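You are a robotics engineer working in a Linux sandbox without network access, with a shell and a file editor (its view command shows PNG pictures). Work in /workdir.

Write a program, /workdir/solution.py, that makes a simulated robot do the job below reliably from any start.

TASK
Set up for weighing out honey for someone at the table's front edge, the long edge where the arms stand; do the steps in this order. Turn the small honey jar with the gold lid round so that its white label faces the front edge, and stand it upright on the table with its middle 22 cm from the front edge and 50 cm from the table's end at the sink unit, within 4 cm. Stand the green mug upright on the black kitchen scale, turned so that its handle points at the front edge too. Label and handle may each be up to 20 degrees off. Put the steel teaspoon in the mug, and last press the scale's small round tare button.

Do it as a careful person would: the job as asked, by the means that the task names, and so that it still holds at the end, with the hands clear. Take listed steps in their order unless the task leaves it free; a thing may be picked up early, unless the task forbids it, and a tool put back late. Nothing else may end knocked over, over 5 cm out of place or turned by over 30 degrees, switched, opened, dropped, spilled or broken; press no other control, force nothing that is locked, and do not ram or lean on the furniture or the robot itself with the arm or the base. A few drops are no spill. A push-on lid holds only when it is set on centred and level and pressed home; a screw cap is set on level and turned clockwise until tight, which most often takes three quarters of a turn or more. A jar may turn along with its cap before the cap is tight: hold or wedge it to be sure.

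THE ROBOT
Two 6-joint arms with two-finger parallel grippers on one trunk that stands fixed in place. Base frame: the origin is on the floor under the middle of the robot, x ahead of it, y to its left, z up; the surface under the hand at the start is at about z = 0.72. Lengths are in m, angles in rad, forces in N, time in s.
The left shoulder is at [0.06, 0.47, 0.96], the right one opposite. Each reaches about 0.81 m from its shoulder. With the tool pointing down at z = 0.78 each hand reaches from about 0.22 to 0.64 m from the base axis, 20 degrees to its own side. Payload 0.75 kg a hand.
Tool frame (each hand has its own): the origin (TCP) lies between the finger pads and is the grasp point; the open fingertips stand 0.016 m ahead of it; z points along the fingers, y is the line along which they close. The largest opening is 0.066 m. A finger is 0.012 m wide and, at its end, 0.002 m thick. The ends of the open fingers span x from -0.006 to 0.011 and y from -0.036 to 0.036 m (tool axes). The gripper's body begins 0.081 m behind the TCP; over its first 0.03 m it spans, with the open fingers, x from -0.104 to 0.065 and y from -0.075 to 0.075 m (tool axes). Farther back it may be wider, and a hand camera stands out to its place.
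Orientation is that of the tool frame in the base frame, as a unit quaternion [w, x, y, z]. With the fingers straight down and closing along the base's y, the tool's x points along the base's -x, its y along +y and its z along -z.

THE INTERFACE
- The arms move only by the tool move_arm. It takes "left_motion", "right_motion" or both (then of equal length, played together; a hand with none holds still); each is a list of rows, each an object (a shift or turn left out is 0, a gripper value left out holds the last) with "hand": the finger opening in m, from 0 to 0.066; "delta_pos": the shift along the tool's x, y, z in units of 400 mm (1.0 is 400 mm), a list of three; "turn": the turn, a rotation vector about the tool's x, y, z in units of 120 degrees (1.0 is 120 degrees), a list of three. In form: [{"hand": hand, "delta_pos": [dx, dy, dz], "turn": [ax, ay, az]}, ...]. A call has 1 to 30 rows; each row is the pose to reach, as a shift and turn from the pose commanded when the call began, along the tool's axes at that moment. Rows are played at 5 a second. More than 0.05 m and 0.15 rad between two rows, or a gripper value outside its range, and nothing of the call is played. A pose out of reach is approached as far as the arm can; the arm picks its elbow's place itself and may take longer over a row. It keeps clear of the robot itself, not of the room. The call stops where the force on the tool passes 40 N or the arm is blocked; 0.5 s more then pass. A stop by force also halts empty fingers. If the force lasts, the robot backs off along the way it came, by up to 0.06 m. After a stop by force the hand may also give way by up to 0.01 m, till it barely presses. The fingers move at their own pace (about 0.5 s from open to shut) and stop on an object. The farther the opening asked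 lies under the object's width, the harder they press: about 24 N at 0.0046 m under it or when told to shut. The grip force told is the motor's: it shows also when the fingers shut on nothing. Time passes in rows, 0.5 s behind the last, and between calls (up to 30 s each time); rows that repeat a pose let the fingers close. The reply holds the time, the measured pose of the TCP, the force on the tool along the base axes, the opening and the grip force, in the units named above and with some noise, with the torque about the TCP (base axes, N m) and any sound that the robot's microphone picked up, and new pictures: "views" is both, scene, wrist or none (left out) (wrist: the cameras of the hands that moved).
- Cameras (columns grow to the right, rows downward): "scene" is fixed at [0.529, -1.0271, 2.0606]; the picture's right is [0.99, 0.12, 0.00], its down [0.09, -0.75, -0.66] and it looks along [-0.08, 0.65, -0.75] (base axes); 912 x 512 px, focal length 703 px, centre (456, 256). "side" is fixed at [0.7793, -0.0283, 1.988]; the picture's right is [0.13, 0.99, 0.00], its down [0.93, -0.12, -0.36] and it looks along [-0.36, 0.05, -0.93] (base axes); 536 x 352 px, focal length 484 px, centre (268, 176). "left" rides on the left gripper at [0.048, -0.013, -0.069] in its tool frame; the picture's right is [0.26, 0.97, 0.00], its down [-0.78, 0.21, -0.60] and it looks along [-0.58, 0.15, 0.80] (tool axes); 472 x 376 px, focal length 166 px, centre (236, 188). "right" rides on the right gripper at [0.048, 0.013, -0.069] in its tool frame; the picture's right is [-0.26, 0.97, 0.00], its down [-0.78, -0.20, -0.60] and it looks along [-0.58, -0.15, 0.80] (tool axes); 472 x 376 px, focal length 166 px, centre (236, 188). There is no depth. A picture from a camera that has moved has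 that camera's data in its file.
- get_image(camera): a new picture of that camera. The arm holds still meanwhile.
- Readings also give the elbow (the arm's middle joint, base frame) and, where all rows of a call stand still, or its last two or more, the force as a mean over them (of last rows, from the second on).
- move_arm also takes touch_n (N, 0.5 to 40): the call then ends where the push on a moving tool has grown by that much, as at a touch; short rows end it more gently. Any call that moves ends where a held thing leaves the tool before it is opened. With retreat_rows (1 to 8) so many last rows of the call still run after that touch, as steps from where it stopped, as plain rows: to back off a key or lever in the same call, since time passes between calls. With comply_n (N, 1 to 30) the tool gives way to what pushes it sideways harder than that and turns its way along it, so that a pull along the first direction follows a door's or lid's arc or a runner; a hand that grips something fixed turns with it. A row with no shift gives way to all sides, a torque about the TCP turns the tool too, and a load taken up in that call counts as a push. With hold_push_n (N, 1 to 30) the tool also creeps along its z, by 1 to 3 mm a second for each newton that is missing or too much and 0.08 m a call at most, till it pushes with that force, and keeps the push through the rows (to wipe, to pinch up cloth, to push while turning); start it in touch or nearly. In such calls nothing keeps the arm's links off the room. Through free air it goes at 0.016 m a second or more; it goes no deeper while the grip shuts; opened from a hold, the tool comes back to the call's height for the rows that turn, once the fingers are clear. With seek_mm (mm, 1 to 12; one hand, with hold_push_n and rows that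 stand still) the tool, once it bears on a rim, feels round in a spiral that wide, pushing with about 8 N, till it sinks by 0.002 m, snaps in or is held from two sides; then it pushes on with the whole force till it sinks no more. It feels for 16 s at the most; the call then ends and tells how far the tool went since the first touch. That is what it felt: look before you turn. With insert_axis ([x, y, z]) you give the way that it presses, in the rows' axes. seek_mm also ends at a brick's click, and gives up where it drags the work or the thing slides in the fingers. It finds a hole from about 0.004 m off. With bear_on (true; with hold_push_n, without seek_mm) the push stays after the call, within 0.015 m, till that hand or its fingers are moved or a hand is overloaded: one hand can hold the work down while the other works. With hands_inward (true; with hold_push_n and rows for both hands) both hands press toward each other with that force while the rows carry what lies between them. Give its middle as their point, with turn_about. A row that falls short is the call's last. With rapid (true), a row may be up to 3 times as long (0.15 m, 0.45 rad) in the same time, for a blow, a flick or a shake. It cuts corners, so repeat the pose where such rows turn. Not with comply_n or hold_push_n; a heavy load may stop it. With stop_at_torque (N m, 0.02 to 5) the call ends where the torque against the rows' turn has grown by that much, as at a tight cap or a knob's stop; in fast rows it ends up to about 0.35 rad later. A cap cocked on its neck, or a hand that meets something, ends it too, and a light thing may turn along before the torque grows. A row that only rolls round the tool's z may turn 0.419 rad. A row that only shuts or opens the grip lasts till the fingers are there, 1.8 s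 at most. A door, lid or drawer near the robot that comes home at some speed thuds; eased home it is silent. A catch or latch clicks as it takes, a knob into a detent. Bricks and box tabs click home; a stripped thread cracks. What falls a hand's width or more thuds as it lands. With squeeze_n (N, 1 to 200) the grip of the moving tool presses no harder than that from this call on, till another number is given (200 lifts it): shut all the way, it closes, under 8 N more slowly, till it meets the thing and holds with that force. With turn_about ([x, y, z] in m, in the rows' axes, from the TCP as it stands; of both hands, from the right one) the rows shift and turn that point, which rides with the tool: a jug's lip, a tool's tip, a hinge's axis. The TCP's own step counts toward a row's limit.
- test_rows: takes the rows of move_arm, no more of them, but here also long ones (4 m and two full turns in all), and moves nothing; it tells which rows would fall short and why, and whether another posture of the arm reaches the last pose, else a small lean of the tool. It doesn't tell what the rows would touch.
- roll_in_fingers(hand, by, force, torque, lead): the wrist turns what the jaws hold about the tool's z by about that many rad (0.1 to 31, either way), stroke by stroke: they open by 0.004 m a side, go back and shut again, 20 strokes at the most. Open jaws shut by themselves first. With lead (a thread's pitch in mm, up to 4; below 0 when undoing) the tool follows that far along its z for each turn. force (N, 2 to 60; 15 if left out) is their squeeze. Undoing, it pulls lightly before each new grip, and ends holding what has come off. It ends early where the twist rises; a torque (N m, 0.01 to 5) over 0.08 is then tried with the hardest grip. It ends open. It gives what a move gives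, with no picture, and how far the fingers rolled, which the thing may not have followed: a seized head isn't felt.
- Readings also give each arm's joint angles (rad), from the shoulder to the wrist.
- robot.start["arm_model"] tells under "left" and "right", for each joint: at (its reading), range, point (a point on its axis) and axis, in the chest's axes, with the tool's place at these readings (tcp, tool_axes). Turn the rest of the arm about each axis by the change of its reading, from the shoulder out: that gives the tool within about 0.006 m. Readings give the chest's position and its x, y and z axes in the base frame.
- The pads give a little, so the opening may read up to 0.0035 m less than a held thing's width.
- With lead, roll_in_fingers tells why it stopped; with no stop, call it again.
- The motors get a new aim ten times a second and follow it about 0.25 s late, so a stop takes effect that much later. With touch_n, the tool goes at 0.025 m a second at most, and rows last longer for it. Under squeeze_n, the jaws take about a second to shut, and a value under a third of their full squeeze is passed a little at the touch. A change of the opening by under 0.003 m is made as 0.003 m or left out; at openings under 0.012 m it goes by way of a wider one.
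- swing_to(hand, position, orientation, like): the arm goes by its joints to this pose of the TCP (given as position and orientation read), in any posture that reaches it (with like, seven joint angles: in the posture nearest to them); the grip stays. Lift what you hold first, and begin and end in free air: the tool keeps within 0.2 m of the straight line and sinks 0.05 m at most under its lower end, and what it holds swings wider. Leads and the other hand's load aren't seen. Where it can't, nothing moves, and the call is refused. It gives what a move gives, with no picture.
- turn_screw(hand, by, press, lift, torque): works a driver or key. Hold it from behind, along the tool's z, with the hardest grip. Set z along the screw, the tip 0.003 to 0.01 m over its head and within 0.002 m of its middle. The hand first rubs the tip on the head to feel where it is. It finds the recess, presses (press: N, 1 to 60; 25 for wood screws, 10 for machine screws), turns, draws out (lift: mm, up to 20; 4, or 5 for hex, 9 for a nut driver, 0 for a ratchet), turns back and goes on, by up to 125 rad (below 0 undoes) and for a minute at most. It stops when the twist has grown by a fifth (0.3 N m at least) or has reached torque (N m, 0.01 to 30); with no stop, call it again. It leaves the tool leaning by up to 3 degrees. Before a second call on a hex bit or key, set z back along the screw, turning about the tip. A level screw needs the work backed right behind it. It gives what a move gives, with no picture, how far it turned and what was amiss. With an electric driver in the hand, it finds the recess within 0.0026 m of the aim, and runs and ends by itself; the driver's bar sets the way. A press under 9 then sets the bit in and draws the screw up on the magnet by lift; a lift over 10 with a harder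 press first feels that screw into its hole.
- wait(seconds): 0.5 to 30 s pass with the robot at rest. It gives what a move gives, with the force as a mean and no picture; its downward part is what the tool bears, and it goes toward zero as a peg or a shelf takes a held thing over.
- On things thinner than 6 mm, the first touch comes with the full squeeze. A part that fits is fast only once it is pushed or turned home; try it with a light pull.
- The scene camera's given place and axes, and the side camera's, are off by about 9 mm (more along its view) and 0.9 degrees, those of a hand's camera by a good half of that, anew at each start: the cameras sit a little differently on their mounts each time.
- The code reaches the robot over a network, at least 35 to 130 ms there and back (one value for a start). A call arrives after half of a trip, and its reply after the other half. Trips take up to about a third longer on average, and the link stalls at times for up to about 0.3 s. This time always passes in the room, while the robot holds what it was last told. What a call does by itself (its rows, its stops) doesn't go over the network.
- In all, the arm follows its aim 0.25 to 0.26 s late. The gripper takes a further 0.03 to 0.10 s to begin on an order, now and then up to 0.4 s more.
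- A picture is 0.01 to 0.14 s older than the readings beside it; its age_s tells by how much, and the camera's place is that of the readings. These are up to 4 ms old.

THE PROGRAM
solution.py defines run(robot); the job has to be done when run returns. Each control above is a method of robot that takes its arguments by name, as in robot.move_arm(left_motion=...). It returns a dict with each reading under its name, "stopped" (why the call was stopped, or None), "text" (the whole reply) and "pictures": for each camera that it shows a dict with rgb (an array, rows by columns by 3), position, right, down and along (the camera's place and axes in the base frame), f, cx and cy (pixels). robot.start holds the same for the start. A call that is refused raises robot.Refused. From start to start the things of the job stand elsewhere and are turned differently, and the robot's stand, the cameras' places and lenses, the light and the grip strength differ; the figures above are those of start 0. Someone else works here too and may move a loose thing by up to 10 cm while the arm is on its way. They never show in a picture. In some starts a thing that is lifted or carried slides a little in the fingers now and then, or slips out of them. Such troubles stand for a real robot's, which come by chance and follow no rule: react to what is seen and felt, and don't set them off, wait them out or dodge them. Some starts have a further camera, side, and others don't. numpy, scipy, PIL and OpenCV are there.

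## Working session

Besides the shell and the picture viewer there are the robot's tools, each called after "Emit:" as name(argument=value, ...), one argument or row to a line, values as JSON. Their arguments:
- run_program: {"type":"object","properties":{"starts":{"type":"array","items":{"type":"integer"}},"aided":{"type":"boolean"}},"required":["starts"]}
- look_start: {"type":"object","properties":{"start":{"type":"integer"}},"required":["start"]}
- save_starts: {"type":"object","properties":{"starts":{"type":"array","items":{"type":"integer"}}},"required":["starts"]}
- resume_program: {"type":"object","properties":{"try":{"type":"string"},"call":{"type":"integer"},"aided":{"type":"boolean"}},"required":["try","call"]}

Start 0 reads:
time: 0.0
left_position: [0.339, 0.103, 1.0305]
left_orientation: [-0.004, 0.001, 1.0, 0.006]
left_force: [0.0, -0.3, 0.9]
left_ft_torque: [-0.02, -0.02, 0.04]
left_grip_width: 0.0659
left_finger_force: 0.0
left_joint angles: [0.92, 0.37, 0.0, 1.161, 0.0, 1.627, 0.918]
left_elbow: [0.1589, 0.3389, 1.2179]
right_position: [0.3266, -0.1369, 1.0008]
right_orientation: [-0.003, 0.0, 1.0, -0.005]
right_force: [-0.7, -0.7, 0.2]
right_ft_torque: [0.0, -0.06, -0.03]
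right_grip_width: 0.0659
right_finger_force: 0.1
right_joint angles: [0.895, 0.248, 0.0, 1.443, 0.0, 1.464, 0.894]
right_elbow: [0.1419, -0.3679, 1.2361]
chest position: [-0.0, 0.0, 0.9601]
chest axes: [[1.0, -0.0002, 0.0], [0.0002, 1.0, 0.0], [0.0, 0.0, 1.0]]
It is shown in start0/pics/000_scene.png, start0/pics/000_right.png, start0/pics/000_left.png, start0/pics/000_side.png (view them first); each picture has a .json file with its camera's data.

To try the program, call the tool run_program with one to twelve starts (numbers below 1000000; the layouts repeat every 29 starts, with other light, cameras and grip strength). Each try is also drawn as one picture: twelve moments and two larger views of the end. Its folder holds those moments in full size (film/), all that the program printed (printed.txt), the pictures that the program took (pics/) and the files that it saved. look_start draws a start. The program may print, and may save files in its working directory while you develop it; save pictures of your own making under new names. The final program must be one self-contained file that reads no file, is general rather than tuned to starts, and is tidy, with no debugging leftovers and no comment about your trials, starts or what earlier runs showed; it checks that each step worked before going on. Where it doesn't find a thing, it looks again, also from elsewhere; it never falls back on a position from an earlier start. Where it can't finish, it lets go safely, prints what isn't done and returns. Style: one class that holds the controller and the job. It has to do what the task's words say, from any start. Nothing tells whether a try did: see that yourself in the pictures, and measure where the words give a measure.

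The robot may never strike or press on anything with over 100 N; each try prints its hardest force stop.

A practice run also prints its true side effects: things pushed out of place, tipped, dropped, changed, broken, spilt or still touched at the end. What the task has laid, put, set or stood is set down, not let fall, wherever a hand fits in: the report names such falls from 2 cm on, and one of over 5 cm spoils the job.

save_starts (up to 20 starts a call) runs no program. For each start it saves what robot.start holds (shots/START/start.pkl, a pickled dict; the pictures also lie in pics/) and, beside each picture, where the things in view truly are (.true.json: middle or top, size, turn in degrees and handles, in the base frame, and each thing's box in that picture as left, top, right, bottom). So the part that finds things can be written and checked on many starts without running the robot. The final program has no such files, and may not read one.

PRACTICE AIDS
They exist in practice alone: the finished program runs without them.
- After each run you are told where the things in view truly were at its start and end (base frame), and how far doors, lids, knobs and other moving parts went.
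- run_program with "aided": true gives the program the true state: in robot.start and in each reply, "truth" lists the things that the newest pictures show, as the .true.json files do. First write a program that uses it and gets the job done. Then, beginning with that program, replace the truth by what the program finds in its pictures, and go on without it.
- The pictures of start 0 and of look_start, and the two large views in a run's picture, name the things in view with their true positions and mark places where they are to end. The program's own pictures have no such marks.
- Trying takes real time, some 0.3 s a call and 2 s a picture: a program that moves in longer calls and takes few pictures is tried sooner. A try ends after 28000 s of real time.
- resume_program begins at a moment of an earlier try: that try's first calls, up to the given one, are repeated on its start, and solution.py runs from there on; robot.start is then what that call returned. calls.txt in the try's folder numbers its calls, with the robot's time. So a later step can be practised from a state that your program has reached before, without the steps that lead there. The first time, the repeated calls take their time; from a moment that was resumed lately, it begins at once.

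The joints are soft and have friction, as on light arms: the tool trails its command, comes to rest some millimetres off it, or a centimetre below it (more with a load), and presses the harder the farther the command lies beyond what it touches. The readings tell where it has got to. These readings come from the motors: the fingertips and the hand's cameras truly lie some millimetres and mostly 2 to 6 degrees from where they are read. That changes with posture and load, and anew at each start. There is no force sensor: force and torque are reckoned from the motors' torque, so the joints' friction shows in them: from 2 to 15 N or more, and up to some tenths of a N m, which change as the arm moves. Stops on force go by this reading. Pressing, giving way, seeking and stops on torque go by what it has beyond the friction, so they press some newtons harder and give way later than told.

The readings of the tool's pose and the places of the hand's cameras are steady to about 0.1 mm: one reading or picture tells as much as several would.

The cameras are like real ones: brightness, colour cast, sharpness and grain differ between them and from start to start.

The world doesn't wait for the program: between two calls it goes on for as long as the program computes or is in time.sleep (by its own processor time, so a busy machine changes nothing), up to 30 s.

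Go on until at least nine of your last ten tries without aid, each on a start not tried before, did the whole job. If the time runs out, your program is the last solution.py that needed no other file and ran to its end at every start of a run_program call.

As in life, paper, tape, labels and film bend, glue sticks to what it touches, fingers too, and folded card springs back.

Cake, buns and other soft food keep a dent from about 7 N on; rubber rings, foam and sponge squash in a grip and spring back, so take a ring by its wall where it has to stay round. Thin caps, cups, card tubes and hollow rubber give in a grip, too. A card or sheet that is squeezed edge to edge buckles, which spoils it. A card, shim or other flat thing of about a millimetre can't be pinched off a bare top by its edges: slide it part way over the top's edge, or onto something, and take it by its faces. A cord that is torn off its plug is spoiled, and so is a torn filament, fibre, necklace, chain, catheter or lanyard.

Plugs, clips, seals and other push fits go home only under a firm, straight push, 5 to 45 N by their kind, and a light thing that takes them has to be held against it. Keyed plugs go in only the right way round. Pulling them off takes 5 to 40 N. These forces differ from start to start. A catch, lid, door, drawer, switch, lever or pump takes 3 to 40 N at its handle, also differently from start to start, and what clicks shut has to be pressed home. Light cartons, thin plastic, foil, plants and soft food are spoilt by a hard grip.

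```bash
cd /workdir; ls -laR . | head -50; cat start0/pics/*.json; nproc; free -g; python3 -c "import cv2, scipy, numpy; print(cv2.__version__, scipy.__version__, numpy.__version__)"; pip list 2>/dev/null
```

```text
.:
total 16
drwxr-xr-x  4 agent agent 4096 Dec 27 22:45 .
drwxr-xr-x 22 root  root  4096 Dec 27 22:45 ..
drwxr-xr-x  2 agent agent 4096 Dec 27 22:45 pics
drwxr-xr-x  3 agent agent 4096 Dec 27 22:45 start0

./pics:
total 8
drwxr-xr-x 2 agent agent 4096 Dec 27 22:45 .
drwxr-xr-x 4 agent agent 4096 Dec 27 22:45 ..

./start0:
total 12
drwxr-xr-x 3 agent agent 4096 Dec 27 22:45 .
drwxr-xr-x 4 agent agent 4096 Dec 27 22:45 ..
drwxr-xr-x 2 agent agent 4096 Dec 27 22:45 pics

./start0/pics:
total 1536
drwxr-xr-x 2 agent agent   4096 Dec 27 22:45 .
drwxr-xr-x 3 agent agent   4096 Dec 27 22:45 ..
-rw-r--r-- 1 agent agent    195 Jan  1  1970 000_left.json
-rw-r--r-- 1 agent agent 215520 Jan  1  1970 000_left.png
-rw-r--r-- 1 agent agent    200 Jan  1  1970 000_right.json
-rw-r--r-- 1 agent agent 282404 Jan  1  1970 000_right.png
-rw-r--r-- 1 agent agent    197 Jan  1  1970 000_scene.json
-rw-r--r-- 1 agent agent 753246 Jan  1  1970 000_scene.png
-rw-r--r-- 1 agent agent    196 Jan  1  1970 000_side.json
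-rw-r--r-- 1 agent agent 294903 Jan  1  1970 000_side.png
{"position": [0.2908, 0.0885, 1.0997], "right": [-0.2541, 0.967, 0.0141], "down": [0.7813, 0.1967, 0.5923], "along": [0.57, 0.1616, -0.8056], "f": 165.9, "cx": 236.0, "cy": 188.0, "age_s": 0.036}{"position": [0.2781, -0.124, 1.0702], "right": [0.2561, 0.9666, -0.0103], "down": [0.7801, -0.2004, 0.5926], "along": [0.5708, -0.1598, -0.8054], "f": 165.9, "cx": 236.0, "cy": 188.0, "age_s": 0.029}{"position": [0.529, -1.0271, 2.0606], "right": [0.9933, 0.1153, 0.0], "down": [0.0869, -0.7488, -0.6571], "along": [-0.0758, 0.6527, -0.7538], "f": 703.4, "cx": 456.0, "cy": 256.0, "age_s": 0.026}{"position": [0.7793, -0.0283, 1.988], "right": [0.1253, 0.9921, 0.0], "down": [0.925, -0.1168, -0.3615], "along": [-0.3586, 0.0453, -0.9324], "f": 483.6, "cx": 268.0, "cy": 176.0, "age_s": 0.051}2
               total        used        free      shared  buff/cache   available
Mem:               3           0           3           0           0           3
Swap:              0           0           0
4.12.0 1.16.1 2.3.5
```

View /workdir/start0/pics/000_scene.png

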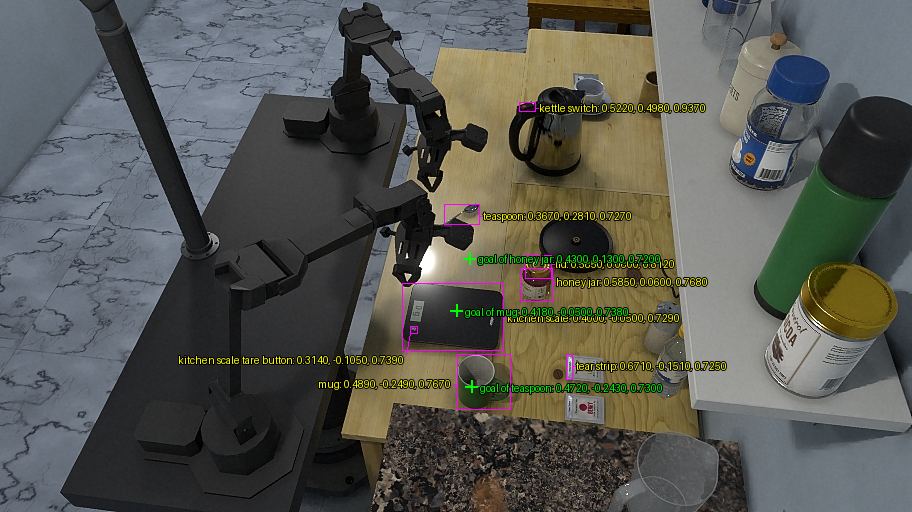

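View /workdir/start0/pics/000_side.png

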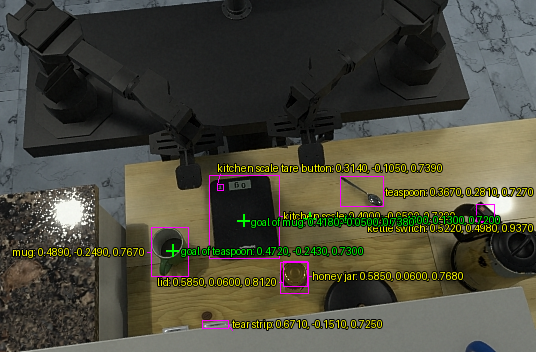

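View /workdir/start0/pics/000_left.png

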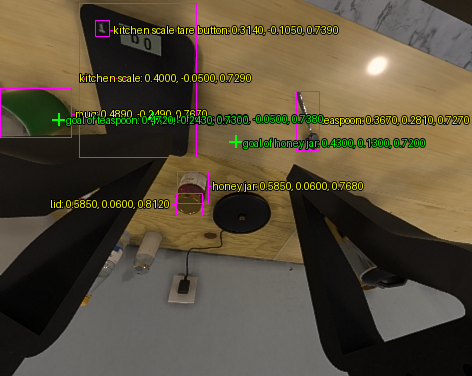

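View /workdir/start0/pics/000_right.png

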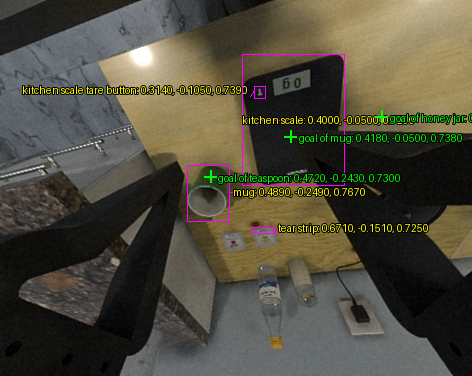

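Emit:
save_starts(
  starts=[0,1,2,3,4,5,6,7,8,9,10,11,12,13,14,15,16,17,18,19],
)

```text
shots/0: start.pkl, pics/000_scene.true.json, pics/000_right.true.json, pics/000_left.true.json, pics/000_side.true.json
shots/1: start.pkl, pics/000_scene.true.json, pics/000_right.true.json, pics/000_left.true.json, pics/000_side.true.json
shots/2: start.pkl, pics/000_scene.true.json, pics/000_right.true.json, pics/000_left.true.json, pics/000_side.true.json
shots/3: start.pkl, pics/000_scene.true.json, pics/000_right.true.json, pics/000_left.true.json, pics/000_side.true.json
shots/4: start.pkl, pics/000_scene.true.json, pics/000_right.true.json, pics/000_left.true.json, pics/000_side.true.json
shots/5: start.pkl, pics/000_scene.true.json, pics/000_right.true.json, pics/000_left.true.json, pics/000_side.true.json
shots/6: start.pkl, pics/000_scene.true.json, pics/000_right.true.json, pics/000_left.true.json, pics/000_side.true.json
shots/7: start.pkl, pics/000_scene.true.json, pics/000_right.true.json, pics/000_left.true.json, pics/000_side.true.json
shots/8: start.pkl, pics/000_scene.true.json, pics/000_right.true.json, pics/000_left.true.json, pics/000_side.true.json
shots/9: start.pkl, pics/000_scene.true.json, pics/000_right.true.json, pics/000_left.true.json, pics/000_side.true.json
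shots/10: start.pkl, pics/000_scene.true.json, pics/000_right.true.json, pics/000_left.true.json, pics/000_side.true.json
shots/11: start.pkl, pics/000_scene.true.json, pics/000_right.true.json, pics/000_left.true.json, pics/000_side.true.json
shots/12: start.pkl, pics/000_scene.true.json, pics/000_right.true.json, pics/000_left.true.json, pics/000_side.true.json
shots/13: start.pkl, pics/000_scene.true.json, pics/000_right.true.json, pics/000_left.true.json, pics/000_side.true.json
shots/14: start.pkl, pics/000_scene.true.json, pics/000_right.true.json, pics/000_left.true.json, pics/000_side.true.json
shots/15: start.pkl, pics/000_scene.true.json, pics/000_right.true.json, pics/000_left.true.json, pics/000_side.true.json
shots/16: start.pkl, pics/000_scene.true.json, pics/000_right.true.json, pics/000_left.true.json, pics/000_side.true.json
shots/17: start.pkl, pics/000_scene.true.json, pics/000_right.true.json, pics/000_left.true.json, pics/000_side.true.json
shots/18: start.pkl, pics/000_scene.true.json, pics/000_right.true.json, pics/000_left.true.json, pics/000_side.true.json
shots/19: start.pkl, pics/000_scene.true.json, pics/000_right.true.json, pics/000_left.true.json, pics/000_side.true.json
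```

```bash
cd /workdir; ls shots/0 shots/0/pics; cat shots/0/pics/000_scene.true.json; echo; python3 -c "
import pickle
s=pickle.load(open('shots/0/start.pkl','rb'))
for k,v in s.items():
    if k=='pictures':
        for c,p in v.items(): print(c,{a:(b.shape if a=='rgb' else b) for a,b in p.items()})
    else: print(k,':',v)
"
```

```text
shots/0:
pics
start.pkl

shots/0/pics:
000_left.json
000_left.png
000_left.true.json
000_right.json
000_right.png
000_right.true.json
000_scene.json
000_scene.png
000_scene.true.json
000_side.json
000_side.png
000_side.true.json
{"time_s": 0.0, "things": [{"name": "honey jar", "centre": [0.585, 0.06, 0.768], "size": [0.07, 0.07, 0.096], "yaw": -52.0, "tilt": 0, "foot_top_z": [0.72, 0.816], "box": [521, 268, 552, 301]}, {"name": "pale worktable top", "top": [0.578, 0.36, 0.72], "size": [1.45, 0.735], "yaw": -90.0}, {"name": "mug", "centre": [0.489, -0.249, 0.767], "size": [0.116, 0.078, 0.095], "yaw": -18.0, "tilt": 0, "foot_top_z": [0.72, 0.815], "handles": [[0.54, -0.265, 0.775]], "box": [457, 354, 510, 409]}, {"name": "kitchen scale pan", "top": [0.418, -0.05, 0.738], "size": [0.146, 0.14], "yaw": -90.0}, {"name": "teaspoon", "centre": [0.367, 0.281, 0.727], "size": [0.14, 0.029, 0.014], "yaw": 44.0, "tilt": 0, "foot_top_z": [0.72, 0.734], "handles": [[0.353, 0.267, 0.727]], "box": [444, 204, 479, 224]}, {"name": "kitchen scale tare button", "centre": [0.314, -0.105, 0.739], "handles": [[0.314, -0.105, 0.741]], "moves": "slides", "axis": [0.0, 0.0, -1.0], "now": -0.0, "shut_open": [0.0, 0.002], "box": [410, 326, 417, 333]}, {"name": "kitchen scale", "centre": [0.4, -0.05, 0.729], "size": [0.17, 0.22, 0.018], "yaw": -90.0, "tilt": 0, "foot_top_z": [0.72, 0.738], "box": [402, 283, 503, 350]}, {"name": "lid", "centre": [0.585, 0.06,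 0.812], "size": [0.06, 0.059, 0.014], "yaw": -52.0, "tilt": 0, "foot_top_z": [0.805, 0.819], "box": [525, 255, 551, 278]}, {"name": "tear strip", "centre": [0.671, -0.151, 0.725], "size": [0.065, 0.009, 0.012], "yaw": -90.0, "tilt": 90, "foot_top_z": [0.72, 0.729], "box": [566, 354, 572, 379]}, {"name": "kettle switch", "centre": [0.522, 0.498, 0.937], "handles": [[0.514, 0.493, 0.94]], "moves": "turns", "axis": [0.57, -0.82, 0.0], "pivot": [0.535, 0.507, 0.933], "now": 0.0, "shut_open": [0.0, 14.0], "box": [519, 102, 535, 111]}]}
stopped : None
text : time: 0.0
left_position: [0.339, 0.103, 1.0305]
left_orientation: [-0.004, 0.001, 1.0, 0.006]
left_force: [0.0, -0.3, 0.9]
left_ft_torque: [-0.02, -0.02, 0.04]
left_grip_width: 0.0659
left_finger_force: 0.0
left_joint angles: [0.92, 0.37, 0.0, 1.161, 0.0, 1.627, 0.918]
left_elbow: [0.1589, 0.3389, 1.2179]
right_position: [0.3266, -0.1369, 1.0008]
right_orientation: [-0.003, 0.0, 1.0, -0.005]
right_force: [-0.7, -0.7, 0.2]
right_ft_torque: [0.0, -0.06, -0.03]
right_grip_width: 0.0659
right_finger_force: 0.1
right_joint angles: [0.895, 0.248, 0.0, 1.443, 0.0, 1.464, 0.894]
right_elbow: [0.1419, -0.3679, 1.2361]
chest position: [-0.0, 0.0, 0.9601]
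chest axes: [[1.0, -0.0002, 0.0], [0.0002, 1.0, 0.0], [0.0, 0.0, 1.0]]
time : 0.0
left_position : [0.339, 0.103, 1.0305]
left_orientation : [-0.004, 0.001, 1.0, 0.006]
left_force : [0.0, -0.3, 0.9]
left_ft_torque : [-0.02, -0.02, 0.04]
left_grip_width : 0.0659
left_finger_force : 0.0
left_joint angles : [0.92, 0.37, 0.0, 1.161, 0.0, 1.627, 0.918]
left_elbow : [0.1589, 0.3389, 1.2179]
right_position : [0.3266, -0.1369, 1.0008]
right_orientation : [-0.003, 0.0, 1.0, -0.005]
right_force : [-0.7, -0.7, 0.2]
right_ft_torque : [0.0, -0.06, -0.03]
right_grip_width : 0.0659
right_finger_force : 0.1
right_joint angles : [0.895, 0.248, 0.0, 1.443, 0.0, 1.464, 0.894]
right_elbow : [0.1419, -0.3679, 1.2361]
chest position : [-0.0, 0.0, 0.9601]
chest axes : [[1.0, -0.0002, 0.0], [0.0002, 1.0, 0.0], [0.0, 0.0, 1.0]]
scene {'position': array([ 0.529 , -1.0271,  2.0606]), 'right': array([0.9933, 0.1153, 0.    ]), 'down': array([ 0.0869, -0.7488, -0.6571]), 'along': array([-0.0758,  0.6527, -0.7538]), 'f': 703.4, 'cx': 456.0, 'cy': 256.0, 'age_s': 0.026, 'rgb': (512, 912, 3)}
right {'position': array([ 0.2781, -0.124 ,  1.0702]), 'right': array([ 0.2561,  0.9666, -0.0103]), 'down': array([ 0.7801, -0.2004,  0.5926]), 'along': array([ 0.5708, -0.1598, -0.8054]), 'f': 165.9, 'cx': 236.0, 'cy': 188.0, 'age_s': 0.029, 'rgb': (376, 472, 3)}
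left {'position': array([0.2908, 0.0885, 1.0997]), 'right': array([-0.2541,  0.967 ,  0.0141]), 'down': array([0.7813, 0.1967, 0.5923]), 'along': array([ 0.57  ,  0.1616, -0.8056]), 'f': 165.9, 'cx': 236.0, 'cy': 188.0, 'age_s': 0.036, 'rgb': (376, 472, 3)}
side {'position': array([ 0.7793, -0.0283,  1.988 ]), 'right': array([0.1253, 0.9921, 0.    ]), 'down': array([ 0.925 , -0.1168, -0.3615]), 'along': array([-0.3586,  0.0453, -0.9324]), 'f': 483.6, 'cx': 268.0, 'cy': 176.0, 'age_s': 0.051, 'rgb': (352, 536, 3)}
arm_model : {'left': {'at': [0.92066, 0.37053, 0.0, 1.15977, 0.00052, 1.6263, 0.91874], 'range': [[-3.05433, 3.05433], [-1.81514, 1.22173], [0.0, 0.0], [0.03491, 3.10669], [-3.05433, 3.05433], [-1.8326, 2.19911], [-3.05433, 3.05433]], 'point': [[0.06, 0.47, -0.048], [0.06, 0.47, 0.0], [0.06, 0.47, 0.0], [0.1594, 0.3394, 0.2581], [0.2803, 0.1803, 0.2662], [0.3408, 0.1008, 0.2702], [0.3398, 0.102, 0.1655]], 'axis': [[0.0, 0.0, -1.0], [0.796, 0.6054, 0.0], [0.0, 0.0, 0.0], [0.796, 0.6054, 0.0], [-0.6049, 0.7953, -0.0404], [0.796, 0.6053, -0.0006], [0.0096, -0.0117, 0.9999]], 'slides': [False, False, False, False, False, False, False], 'tcp': [0.339, 0.1031, 0.0705], 'tool_axes': [[-1.0, 0.001, 0.0088], [0.0011, 0.9999, 0.0117], [-0.0088, 0.0117, -0.9999]]}, 'right': {'at': [0.8957, 0.24731, 0.0, 1.44286, 0.0007, 1.46346, 0.89413], 'range': [[-3.05433, 3.05433], [-1.81514, 1.22173], [0.0, 0.0], [0.03491, 3.10669], [-3.05433, 3.05433], [-1.8326, 2.19911], [-3.05433, 3.05433]], 'point': [[0.06, -0.47, -0.0481], [0.06, -0.47, 0.0], [0.06, -0.47, 0.0], [0.142, -0.3676, 0.2763], [0.2661, -0.2126, 0.2525], [0.3282, -0.1351, 0.2406], [0.3273, -0.136, 0.1358]], 'axis': [[0.0, 0.0, 1.0], [-0.7806, 0.625, 0.0], [0.0, 0.0, 0.0], [-0.7806, 0.625, 0.0], [0.6205, 0.7751, -0.1191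], [-0.7806, 0.625, 0.0006], [-0.008, -0.009, -0.9999]], 'slides': [False, False, False, False, False, False, False], 'tcp': [0.3266, -0.1369, 0.0408], 'tool_axes': [[-1.0, -0.0006, 0.0072], [-0.0007, 1.0, -0.009], [-0.0072, -0.009, -0.9999]]}}
```

Emit:
save_starts(
  starts=[20,21,22,23,24,25,26,27,28,29,30,31,32,33,34,35,36,37,38,39],
)

```text
shots/20: start.pkl, pics/000_scene.true.json, pics/000_right.true.json, pics/000_left.true.json, pics/000_side.true.json
shots/21: start.pkl, pics/000_scene.true.json, pics/000_right.true.json, pics/000_left.true.json, pics/000_side.true.json
shots/22: start.pkl, pics/000_scene.true.json, pics/000_right.true.json, pics/000_left.true.json, pics/000_side.true.json
shots/23: start.pkl, pics/000_scene.true.json, pics/000_right.true.json, pics/000_left.true.json, pics/000_side.true.json
shots/24: start.pkl, pics/000_scene.true.json, pics/000_right.true.json, pics/000_left.true.json, pics/000_side.true.json
shots/25: start.pkl, pics/000_scene.true.json, pics/000_right.true.json, pics/000_left.true.json, pics/000_side.true.json
shots/26: start.pkl, pics/000_scene.true.json, pics/000_right.true.json, pics/000_left.true.json, pics/000_side.true.json
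shots/27: start.pkl, pics/000_scene.true.json, pics/000_right.true.json, pics/000_left.true.json, pics/000_side.true.json
shots/28: start.pkl, pics/000_scene.true.json, pics/000_right.true.json, pics/000_left.true.json, pics/000_side.true.json
shots/29: start.pkl, pics/000_scene.true.json, pics/000_right.true.json, pics/000_left.true.json, pics/000_side.true.json
shots/30: start.pkl, pics/000_scene.true.json, pics/000_right.true.json, pics/000_left.true.json, pics/000_side.true.json
shots/31: start.pkl, pics/000_scene.true.json, pics/000_right.true.json, pics/000_left.true.json, pics/000_side.true.json
shots/32: start.pkl, pics/000_scene.true.json, pics/000_right.true.json, pics/000_left.true.json, pics/000_side.true.json
shots/33: start.pkl, pics/000_scene.true.json, pics/000_right.true.json, pics/000_left.true.json, pics/000_side.true.json
shots/34: start.pkl, pics/000_scene.true.json, pics/000_right.true.json, pics/000_left.true.json, pics/000_side.true.json
shots/35: start.pkl, pics/000_scene.true.json, pics/000_right.true.json, pics/000_left.true.json, pics/000_side.true.json
shots/36: start.pkl, pics/000_scene.true.json, pics/000_right.true.json, pics/000_left.true.json, pics/000_side.true.json
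shots/37: start.pkl, pics/000_scene.true.json, pics/000_right.true.json, pics/000_left.true.json, pics/000_side.true.json
shots/38: start.pkl, pics/000_scene.true.json, pics/000_right.true.json, pics/000_left.true.json, pics/000_side.true.json
shots/39: start.pkl, pics/000_scene.true.json, pics/000_right.true.json, pics/000_left.true.json, pics/000_side.true.json
```

```bash
cd /workdir; cat > dev_common.py <<'E'
import pickle, json, os, glob, numpy as np
def load(s): return pickle.load(open(f'/workdir/shots/{s}/start.pkl','rb'))
def truth(s):
    d={}
    for f in glob.glob(f'/workdir/shots/{s}/pics/*.true.json'):
        for t in json.load(open(f))['things']: d[t['name']]=t
    return d
E
python3 -c "
from dev_common import *
for s in range(40):
    t=truth(s); st=load(s)
    def f(n): 
        if n not in t: return n+' -'
        x=t[n]; return '%s %s %s'%(n[:5],x.get('centre',x.get('top')),x.get('yaw'))
    print(s,'|',f('honey jar'),f('mug'),f('teaspoon'),f('kitchen scale'),f('pale worktable top'), 'side' in st['pictures'])
print()
for s in range(40):
    t=truth(s); st=load(s)
    print(s,[t[n]['size'] for n in ['honey jar','lid','mug','teaspoon','kitchen scale','pale worktable top'] if n in t], st['left_position'], st['right_position'],st['chest position'])
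print(set(n for s in range(40) for n in truth(s)))
"
```

```text
0 | honey [0.585, 0.06, 0.768] -52.0 mug [0.489, -0.249, 0.767] -18.0 teasp [0.367, 0.281, 0.727] 44.0 kitch [0.4, -0.05, 0.729] -90.0 pale  [0.578, 0.36, 0.72] -90.0 True
1 | honey [0.511, 0.126, 0.768] 101.0 mug [0.465, -0.239, 0.767] 94.0 teasp [0.396, 0.286, 0.727] -176.0 kitch [0.4, -0.05, 0.729] -90.0 pale  [0.578, 0.36, 0.72] -90.0 True
2 | honey [0.513, 0.198, 0.768] -31.0 mug [0.488, -0.17, 0.767] 0.0 teasp [0.446, 0.353, 0.727] 57.0 kitch [0.4, 0.0, 0.729] -90.0 pale  [0.578, 0.41, 0.72] -90.0 True
3 | honey [0.571, 0.091, 0.768] 152.0 mug [0.532, -0.367, 0.767] -142.0 teasp [0.466, 0.258, 0.727] -6.0 kitch [0.45, -0.1, 0.729] -90.0 pale  [0.628, 0.31, 0.72] -90.0 True
4 | honey [0.531, 0.15, 0.768] 11.0 mug [0.474, -0.272, 0.767] -104.0 teasp [0.374, 0.257, 0.727] -83.0 kitch [0.4, -0.05, 0.729] -90.0 pale  [0.578, 0.36, 0.72] -90.0 True
5 | honey [0.584, 0.051, 0.768] -58.0 mug [0.466, -0.271, 0.767] 45.0 teasp [0.397, 0.282, 0.727] -142.0 kitch [0.4, -0.05, 0.729] -90.0 pale  [0.578, 0.36, 0.72] -90.0 True
6 | honey [0.588, -0.185, 0.768] 170.0 mug [0.507, -0.459, 0.767] -6.0 teasp [0.452, 0.157, 0.727] 15.0 kitch [0.4, -0.25, 0.729] -90.0 pale  [0.578, 0.16, 0.72] -90.0 True
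7 | honey [0.531, 0.101, 0.768] -88.0 mug [0.46, -0.238, 0.767] 99.0 teasp [0.363, 0.294, 0.727] 93.0 kitch [0.4, -0.05, 0.729] -90.0 pale  [0.578, 0.36, 0.72] -90.0 True
8 | honey [0.572, 0.023, 0.768] 139.0 mug [0.477, -0.307, 0.767] 112.0 teasp [0.317, 0.3, 0.727] 167.0 kitch [0.4, -0.05, 0.729] -90.0 pale  [0.578, 0.36, 0.72] -90.0 True
9 | honey [0.638, 0.11, 0.768] -19.0 mug [0.501, -0.277, 0.767] 162.0 teasp [0.461, 0.311, 0.727] -16.0 kitch [0.45, 0.0, 0.729] -90.0 pale  [0.628, 0.41, 0.72] -90.0 True
10 | honey [0.521, 0.147, 0.768] -153.0 mug [0.479, -0.171, 0.767] 111.0 teasp [0.504, 0.388, 0.727] -173.0 kitch [0.4, 0.0, 0.729] -90.0 pale  [0.578, 0.41, 0.72] -90.0 True
11 | honey [0.578, 0.068, 0.768] -83.0 mug [0.485, -0.316, 0.767] -107.0 teasp [0.372, 0.358, 0.727] 108.0 kitch [0.4, -0.05, 0.729] -90.0 pale  [0.578, 0.36, 0.72] -90.0 True
12 | honey [0.525, 0.105, 0.768] 145.0 mug [0.453, -0.229, 0.767] -123.0 teasp [0.345, 0.286, 0.727] 87.0 kitch [0.4, -0.05, 0.729] -90.0 pale  [0.578, 0.36, 0.72] -90.0 True
13 | honey [0.572, 0.098, 0.768] 50.0 mug [0.497, -0.16, 0.767] -15.0 teasp [0.471, 0.378, 0.727] -48.0 kitch [0.4, 0.0, 0.729] -90.0 pale  [0.578, 0.41, 0.72] -90.0 True
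14 | honey [0.575, 0.044, 0.768] -85.0 mug [0.523, -0.3, 0.767] -86.0 teasp [0.429, 0.191, 0.727] 10.0 kitch [0.45, -0.1, 0.729] -90.0 pale  [0.628, 0.31, 0.72] -90.0 True
15 | honey [0.517, 0.143, 0.768] 170.0 mug [0.489, -0.269, 0.767] 62.0 teasp [0.323, 0.221, 0.727] 85.0 kitch [0.4, -0.05, 0.729] -90.0 pale  [0.578, 0.36, 0.72] -90.0 True
16 | honey [0.515, 0.115, 0.768] 109.0 mug [0.472, -0.301, 0.767] -19.0 teasp [0.353, 0.361, 0.727] 136.0 kitch [0.4, -0.05, 0.729] -90.0 pale  [0.578, 0.36, 0.72] -90.0 True
17 | honey [0.51, 0.114, 0.768] 142.0 mug [0.473, -0.232, 0.767] 170.0 teasp [0.405, 0.266, 0.727] 23.0 kitch [0.4, -0.05, 0.729] -90.0 pale  [0.578, 0.36, 0.72] -90.0 True
18 | honey [0.513, 0.11, 0.768] -148.0 mug [0.465, -0.306, 0.767] -132.0 teasp [0.409, 0.304, 0.727] 163.0 kitch [0.4, -0.05, 0.729] -90.0 pale  [0.578, 0.36, 0.72] -90.0 True
19 | honey [0.575, 0.025, 0.768] 130.0 mug [0.476, -0.272, 0.767] -134.0 teasp [0.42, 0.326, 0.727] 44.0 kitch [0.4, -0.05, 0.729] -90.0 pale  [0.578, 0.36, 0.72] -90.0 True
20 | honey [0.526, 0.148, 0.768] 172.0 mug [0.455, -0.307, 0.767] -129.0 teasp [0.361, 0.337, 0.727] -119.0 kitch [0.4, -0.05, 0.729] -90.0 pale  [0.578, 0.36, 0.72] -90.0 True
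21 | honey [0.577, 0.006, 0.768] -131.0 mug [0.473, -0.292, 0.767] -23.0 teasp [0.4, 0.307, 0.727] 47.0 kitch [0.4, -0.05, 0.729] -90.0 pale  [0.578, 0.36, 0.72] -90.0 True
22 | honey [0.593, 0.063, 0.768] -148.0 mug [0.47, -0.22, 0.767] -143.0 teasp [0.353, 0.371, 0.727] -68.0 kitch [0.4, -0.05, 0.729] -90.0 pale  [0.578, 0.36, 0.72] -90.0 True
23 | honey [0.573, 0.124, 0.768] -175.0 mug [0.465, -0.173, 0.767] 74.0 teasp [0.504, 0.407, 0.727] 2.0 kitch [0.4, 0.0, 0.729] -90.0 pale  [0.578, 0.41, 0.72] -90.0 True
24 | honey [0.586, 0.031, 0.768] -138.0 mug [0.481, -0.294, 0.767] -1.0 teasp [0.344, 0.265, 0.727] -169.0 kitch [0.4, -0.05, 0.729] -90.0 pale  [0.578, 0.36, 0.72] -90.0 True
25 | honey [0.522, 0.117, 0.768] -158.0 mug [0.493, -0.274, 0.767] 18.0 teasp [0.444, 0.288, 0.727] 74.0 kitch [0.4, -0.05, 0.729] -90.0 pale  [0.578, 0.36, 0.72] -90.0 True
26 | honey [0.572, 0.053, 0.768] -161.0 mug [0.463, -0.243, 0.767] 129.0 teasp [0.503, 0.366, 0.727] 7.0 kitch [0.4, -0.05, 0.729] -90.0 pale  [0.578, 0.36, 0.72] -90.0 True
27 | honey [0.591, 0.054, 0.768] -161.0 mug [0.474, -0.255, 0.767] -15.0 teasp [0.423, 0.284, 0.727] -43.0 kitch [0.4, -0.05, 0.729] -90.0 pale  [0.578, 0.36, 0.72] -90.0 True
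28 | honey [0.587, 0.111, 0.768] 60.0 mug [0.47, -0.166, 0.767] 146.0 teasp [0.368, 0.389, 0.727] -77.0 kitch [0.4, 0.05, 0.729] -90.0 pale  [0.578, 0.46, 0.72] -90.0 True
29 | honey [0.585, 0.06, 0.768] -52.0 mug [0.489, -0.248, 0.767] -18.0 teasp [0.367, 0.281, 0.727] 44.0 kitch [0.4, -0.05, 0.729] -90.0 pale  [0.578, 0.36, 0.72] -90.0 True
30 | honey [0.511, 0.126, 0.768] 101.0 mug [0.465, -0.239, 0.767] 94.0 teasp [0.396, 0.286, 0.727] -176.0 kitch [0.4, -0.05, 0.729] -90.0 pale  [0.578, 0.36, 0.72] -90.0 True
31 | honey [0.513, 0.198, 0.768] -31.0 mug [0.488, -0.17, 0.767] 0.0 teasp [0.446, 0.353, 0.727] 57.0 kitch [0.4, 0.0, 0.729] -90.0 pale  [0.578, 0.41, 0.72] -90.0 True
32 | honey [0.571, 0.091, 0.768] 152.0 mug [0.532, -0.367, 0.767] -142.0 teasp [0.466, 0.258, 0.727] -6.0 kitch [0.45, -0.1, 0.729] -90.0 pale  [0.628, 0.31, 0.72] -90.0 True
33 | honey [0.531, 0.15, 0.768] 11.0 mug [0.474, -0.271, 0.767] -104.0 teasp [0.374, 0.257, 0.727] -83.0 kitch [0.4, -0.05, 0.729] -90.0 pale  [0.578, 0.36, 0.72] -90.0 True
34 | honey [0.584, 0.051, 0.768] -58.0 mug [0.466, -0.271, 0.767] 45.0 teasp [0.397, 0.282, 0.727] -142.0 kitch [0.4, -0.05, 0.729] -90.0 pale  [0.578, 0.36, 0.72] -90.0 True
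35 | honey [0.588, -0.185, 0.768] 170.0 mug [0.507, -0.459, 0.767] -6.0 teasp [0.452, 0.157, 0.727] 15.0 kitch [0.4, -0.25, 0.729] -90.0 pale  [0.578, 0.16, 0.72] -90.0 True
36 | honey [0.531, 0.101, 0.768] -88.0 mug [0.46, -0.238, 0.767] 99.0 teasp [0.363, 0.294, 0.727] 93.0 kitch [0.4, -0.05, 0.729] -90.0 pale  [0.578, 0.36, 0.72] -90.0 True
37 | honey [0.572, 0.023, 0.768] 139.0 mug [0.477, -0.307, 0.767] 112.0 teasp [0.317, 0.3, 0.727] 167.0 kitch [0.4, -0.05, 0.729] -90.0 pale  [0.578, 0.36, 0.72] -90.0 True
38 | honey [0.638, 0.11, 0.768] -19.0 mug [0.501, -0.277, 0.767] 162.0 teasp [0.461, 0.311, 0.727] -16.0 kitch [0.45, 0.0, 0.729] -90.0 pale  [0.628, 0.41, 0.72] -90.0 True
39 | honey [0.521, 0.147, 0.768] -153.0 mug [0.479, -0.171, 0.767] 111.0 teasp [0.504, 0.388, 0.727] -173.0 kitch [0.4, 0.0, 0.729] -90.0 pale  [0.578, 0.41, 0.72] -90.0 True

0 [[0.07, 0.07, 0.096], [0.06, 0.059, 0.014], [0.116, 0.078, 0.095], [0.14, 0.029, 0.014], [0.17, 0.22, 0.018], [1.45, 0.735]] [0.339, 0.103, 1.0305] [0.3266, -0.1369, 1.0008] [-0.0, 0.0, 0.9601]
1 [[0.07, 0.07, 0.096], [0.06, 0.059, 0.014], [0.116, 0.078, 0.095], [0.14, 0.029, 0.014], [0.17, 0.22, 0.018], [1.45, 0.735]] [0.2743, 0.0957, 1.0715] [0.4067, -0.2052, 1.0006] [-0.0001, -0.0001, 0.96]
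2 [[0.07, 0.07, 0.096], [0.06, 0.059, 0.014], [0.116, 0.078, 0.095], [0.14, 0.029, 0.014], [0.17, 0.22, 0.018], [1.45, 0.735]] [0.3237, 0.1449, 1.0219] [0.3355, -0.1116, 1.0005] [0.0001, 0.0001, 0.9602]
3 [[0.07, 0.07, 0.096], [0.06, 0.059, 0.014], [0.116, 0.078, 0.095], [0.14, 0.029, 0.014], [0.17, 0.22, 0.018], [1.45, 0.735]] [0.3484, 0.0652, 1.0] [0.3475, -0.2323, 1.0637] [0.0002, 0.0002, 0.9599]
4 [[0.07, 0.07, 0.096], [0.116, 0.078, 0.095], [0.14, 0.029, 0.014], [0.17, 0.22, 0.018], [1.45, 0.735]] [0.3399, 0.704, 1.0548] [0.3056, -0.1789, 1.1026] [-0.0001, 0.0, 0.9599]
5 [[0.07, 0.07, 0.096], [0.06, 0.059, 0.014], [0.116, 0.078, 0.095], [0.14, 0.029, 0.014], [0.17, 0.22, 0.018], [1.45, 0.735]] [0.3392, 0.1022, 1.0207] [0.3042, -0.1821, 1.0938] [-0.0001, 0.0001, 0.9601]
6 [[0.07, 0.07, 0.096], [0.06, 0.059, 0.014], [0.116, 0.078, 0.095], [0.14, 0.029, 0.014], [0.17, 0.22, 0.018], [1.45, 0.735]] [0.2898, -0.0006, 0.9991] [0.3299, -0.3803, 1.109] [-0.0, 0.0, 0.96]
7 [[0.07, 0.07, 0.096], [0.06, 0.059, 0.014], [0.116, 0.078, 0.095], [0.14, 0.029, 0.014], [0.17, 0.22, 0.018], [1.45, 0.735]] [0.2738, 0.0963, 1.0749] [0.3253, -0.1401, 1.0381] [-0.0001, 0.0001, 0.9601]
8 [[0.07, 0.07, 0.096], [0.06, 0.059, 0.014], [0.116, 0.078, 0.095], [0.14, 0.029, 0.014], [0.17, 0.22, 0.018], [1.45, 0.735]] [0.3452, 0.0814, 1.0001] [0.3938, -0.2253, 1.0303] [0.0, 0.0, 0.96]
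9 [[0.07, 0.07, 0.096], [0.116, 0.078, 0.095], [0.14, 0.029, 0.014], [0.17, 0.22, 0.018], [1.45, 0.735]] [0.3277, 0.7151, 1.0099] [0.3293, -0.1319, 1.0511] [-0.0002, 0.0, 0.96]
10 [[0.07, 0.07, 0.096], [0.06, 0.059, 0.014], [0.116, 0.078, 0.095], [0.14, 0.029, 0.014], [0.17, 0.22, 0.018], [1.45, 0.735]] [0.3192, 0.1537, 1.0545] [0.34, -0.0958, 1.0266] [-0.0, 0.0002, 0.96]
11 [[0.07, 0.07, 0.096], [0.06, 0.059, 0.014], [0.116, 0.078, 0.095], [0.14, 0.029, 0.014], [0.17, 0.22, 0.018], [1.45, 0.735]] [0.4171, 0.7644, 0.995] [0.3287, -0.1317, 1.0011] [0.0002, -0.0, 0.96]
12 [[0.07, 0.07, 0.096], [0.06, 0.059, 0.014], [0.116, 0.078, 0.095], [0.14, 0.029, 0.014], [0.17, 0.22, 0.018], [1.45, 0.735]] [0.2604, 0.1285, 1.0801] [0.3143, -0.1635, 1.1053] [0.0, -0.0001, 0.9599]
13 [[0.07, 0.07, 0.096], [0.06, 0.059, 0.014], [0.116, 0.078, 0.095], [0.14, 0.029, 0.014], [0.17, 0.22, 0.018], [1.45, 0.735]] [0.3184, 0.1555, 1.0542] [0.3267, -0.1361, 1.0009] [0.0001, 0.0001, 0.9601]
14 [[0.07, 0.07, 0.096], [0.06, 0.059, 0.014], [0.116, 0.078, 0.095], [0.14, 0.029, 0.014], [0.17, 0.22, 0.018], [1.45, 0.735]] [0.3441, 0.0842, 1.0383] [0.302, -0.1851, 1.1302] [-0.0001, -0.0001, 0.9598]
15 [[0.07, 0.07, 0.096], [0.06, 0.059, 0.014], [0.116, 0.078, 0.095], [0.14, 0.029, 0.014], [0.17, 0.22, 0.018], [1.45, 0.735]] [0.3403, 0.0985, 0.9995] [0.3126, -0.167, 1.0607] [0.0002, -0.0, 0.96]
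16 [[0.07, 0.07, 0.096], [0.06, 0.059, 0.014], [0.116, 0.078, 0.095], [0.14, 0.029, 0.014], [0.17, 0.22, 0.018], [1.45, 0.735]] [0.3386, 0.1033, 1.0003] [0.314, -0.1638, 1.0636] [0.0001, -0.0002, 0.96]
17 [[0.07, 0.07, 0.096], [0.06, 0.059, 0.014], [0.116, 0.078, 0.095], [0.14, 0.029, 0.014], [0.17, 0.22, 0.018], [1.45, 0.735]] [0.2659, 0.1163, 1.0933] [0.2731, -0.097, 1.0683] [0.0, 0.0001, 0.9601]
18 [[0.07, 0.07, 0.096], [0.06, 0.059, 0.014], [0.116, 0.078, 0.095], [0.14, 0.029, 0.014], [0.17, 0.22, 0.018], [1.45, 0.735]] [0.3397, 0.1006, 1.0008] [0.2688, -0.1093, 1.0722] [-0.0, -0.0001, 0.9598]
19 [[0.07, 0.07, 0.096], [0.06, 0.059, 0.014], [0.116, 0.078, 0.095], [0.14, 0.029, 0.014], [0.17, 0.22, 0.018], [1.45, 0.735]] [0.3399, 0.0993, 1.0001] [0.3214, -0.1485, 1.0468] [0.0, -0.0001, 0.96]
20 [[0.07, 0.07, 0.096], [0.06, 0.059, 0.014], [0.116, 0.078, 0.095], [0.14, 0.029, 0.014], [0.17, 0.22, 0.018], [1.45, 0.735]] [0.2767, 0.0878, 1.0693] [0.3269, -0.1357, 1.0016] [0.0001, 0.0, 0.9601]
21 [[0.07, 0.07, 0.096], [0.06, 0.059, 0.014], [0.116, 0.078, 0.095], [0.14, 0.029, 0.014], [0.17, 0.22, 0.018], [1.45, 0.735]] [0.3344, 0.1163, 1.0284] [0.3238, -0.1434, 1.0416] [-0.0, -0.0001, 0.96]
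22 [[0.07, 0.07, 0.096], [0.06, 0.059, 0.014], [0.116, 0.078, 0.095], [0.14, 0.029, 0.014], [0.17, 0.22, 0.018], [1.45, 0.735]] [0.3124, 0.1667, 1.0458] [0.3246, -0.1409, 1.0012] [-0.0001, -0.0002, 0.9598]
23 [[0.07, 0.07, 0.096], [0.06, 0.059, 0.014], [0.116, 0.078, 0.095], [0.14, 0.029, 0.014], [0.17, 0.22, 0.018], [1.45, 0.735]] [0.2614, 0.1263, 1.0872] [0.3347, -0.1167, 1.0471] [0.0001, 0.0001, 0.9601]
24 [[0.07, 0.07, 0.096], [0.06, 0.059, 0.014], [0.116, 0.078, 0.095], [0.14, 0.029, 0.014], [0.17, 0.22, 0.018], [1.45, 0.735]] [0.3398, 0.0993, 1.0008] [0.305, -0.1794, 1.0678] [0.0002, 0.0, 0.9599]
25 [[0.07, 0.07, 0.096], [0.06, 0.059, 0.014], [0.116, 0.078, 0.095], [0.14, 0.029, 0.014], [0.17, 0.22, 0.018], [1.45, 0.735]] [0.3376, 0.1068, 1.0004] [0.3103, -0.1702, 1.0838] [0.0001, -0.0, 0.96]
26 [[0.07, 0.07, 0.096], [0.06, 0.059, 0.014], [0.116, 0.078, 0.095], [0.14, 0.029, 0.014], [0.17, 0.22, 0.018], [1.45, 0.735]] [0.3202, 0.1519, 1.039] [0.3671, -0.2001, 1.0443] [0.0, -0.0001, 0.9599]
27 [[0.07, 0.07, 0.096], [0.116, 0.078, 0.095], [0.14, 0.029, 0.014], [0.17, 0.22, 0.018], [1.45, 0.735]] [0.3427, 0.6997, 1.0551] [0.3164, -0.16, 1.0954] [-0.0001, 0.0, 0.9599]
28 [[0.07, 0.07, 0.096], [0.06, 0.059, 0.014], [0.116, 0.078, 0.095], [0.14, 0.029, 0.014], [0.17, 0.22, 0.018], [1.45, 0.735]] [0.312, 0.1686, 1.1023] [0.3427, -0.0883, 1.0] [0.0001, 0.0001, 0.9599]
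29 [[0.07, 0.07, 0.096], [0.06, 0.059, 0.014], [0.116, 0.078, 0.095], [0.14, 0.029, 0.014], [0.17, 0.22, 0.018], [1.45, 0.735]] [0.3381, 0.1063, 1.0205] [0.3037, -0.1826, 1.1059] [-0.0, 0.0, 0.9601]
30 [[0.07, 0.07, 0.096], [0.06, 0.059, 0.014], [0.116, 0.078, 0.095], [0.14, 0.029, 0.014], [0.17, 0.22, 0.018], [1.45, 0.735]] [0.3376, 0.7066, 1.0529] [0.3743, -0.1867, 1.0015] [-0.0, 0.0001, 0.9599]
31 [[0.07, 0.07, 0.096], [0.06, 0.059, 0.014], [0.116, 0.078, 0.095], [0.14, 0.029, 0.014], [0.17, 0.22, 0.018], [1.45, 0.735]] [0.2638, 0.1217, 1.0848] [0.3278, -0.1329, 1.0012] [-0.0, -0.0, 0.96]
32 [[0.07, 0.07, 0.096], [0.06, 0.059, 0.014], [0.116, 0.078, 0.095], [0.14, 0.029, 0.014], [0.17, 0.22, 0.018], [1.45, 0.735]] [0.3459, 0.0761, 0.9999] [0.2996, -0.1892, 1.1101] [0.0001, 0.0001, 0.9601]
33 [[0.07, 0.07, 0.096], [0.06, 0.059, 0.014], [0.116, 0.078, 0.095], [0.14, 0.029, 0.014], [0.17, 0.22, 0.018], [1.45, 0.735]] [0.3333, 0.1199, 1.0004] [0.3159, -0.1606, 1.1049] [0.0, 0.0, 0.9601]
34 [[0.07, 0.07, 0.096], [0.06, 0.059, 0.014], [0.116, 0.078, 0.095], [0.14, 0.029, 0.014], [0.17, 0.22, 0.018], [1.45, 0.735]] [0.3269, 0.1363, 1.0012] [0.3665, -0.2019, 1.0466] [-0.0001, 0.0001, 0.9599]
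35 [[0.07, 0.07, 0.096], [0.06, 0.059, 0.014], [0.116, 0.078, 0.095], [0.14, 0.029, 0.014], [0.17, 0.22, 0.018], [1.45, 0.735]] [0.2894, -0.0152, 0.9984] [0.3823, -0.4148, 1.1166] [0.0001, 0.0, 0.9599]
36 [[0.07, 0.07, 0.096], [0.06, 0.059, 0.014], [0.116, 0.078, 0.095], [0.14, 0.029, 0.014], [0.17, 0.22, 0.018], [1.45, 0.735]] [0.3758, 0.1842, 1.0014] [0.3712, -0.193, 1.0273] [0.0001, 0.0, 0.9601]
37 [[0.07, 0.07, 0.096], [0.06, 0.059, 0.014], [0.116, 0.078, 0.095], [0.14, 0.029, 0.014], [0.17, 0.22, 0.018], [1.45, 0.735]] [0.34, 0.0996, 1.0005] [0.3484, -0.2321, 1.0619] [-0.0001, 0.0001, 0.96]
38 [[0.07, 0.07, 0.096], [0.116, 0.078, 0.095], [0.14, 0.029, 0.014], [0.17, 0.22, 0.018], [1.45, 0.735]] [0.3273, 0.7146, 0.9882] [0.264, -0.1204, 1.0792] [0.0, -0.0, 0.96]
39 [[0.07, 0.07, 0.096], [0.06, 0.059, 0.014], [0.116, 0.078, 0.095], [0.14, 0.029, 0.014], [0.17, 0.22, 0.018], [1.45, 0.735]] [0.3786, 0.1771, 1.0009] [0.3376, -0.1051, 1.0332] [-0.0001, -0.0, 0.96]
{'kitchen scale', 'kitchen scale tare button', 'kettle lid', 'honey jar', 'teaspoon', 'cup', 'kettle switch', 'electric kettle', 'mug', 'kettle base', 'lid', 'tear strip', 'drink sachet', 'kitchen scale pan', 'saucer', 'pale worktable top'}
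```

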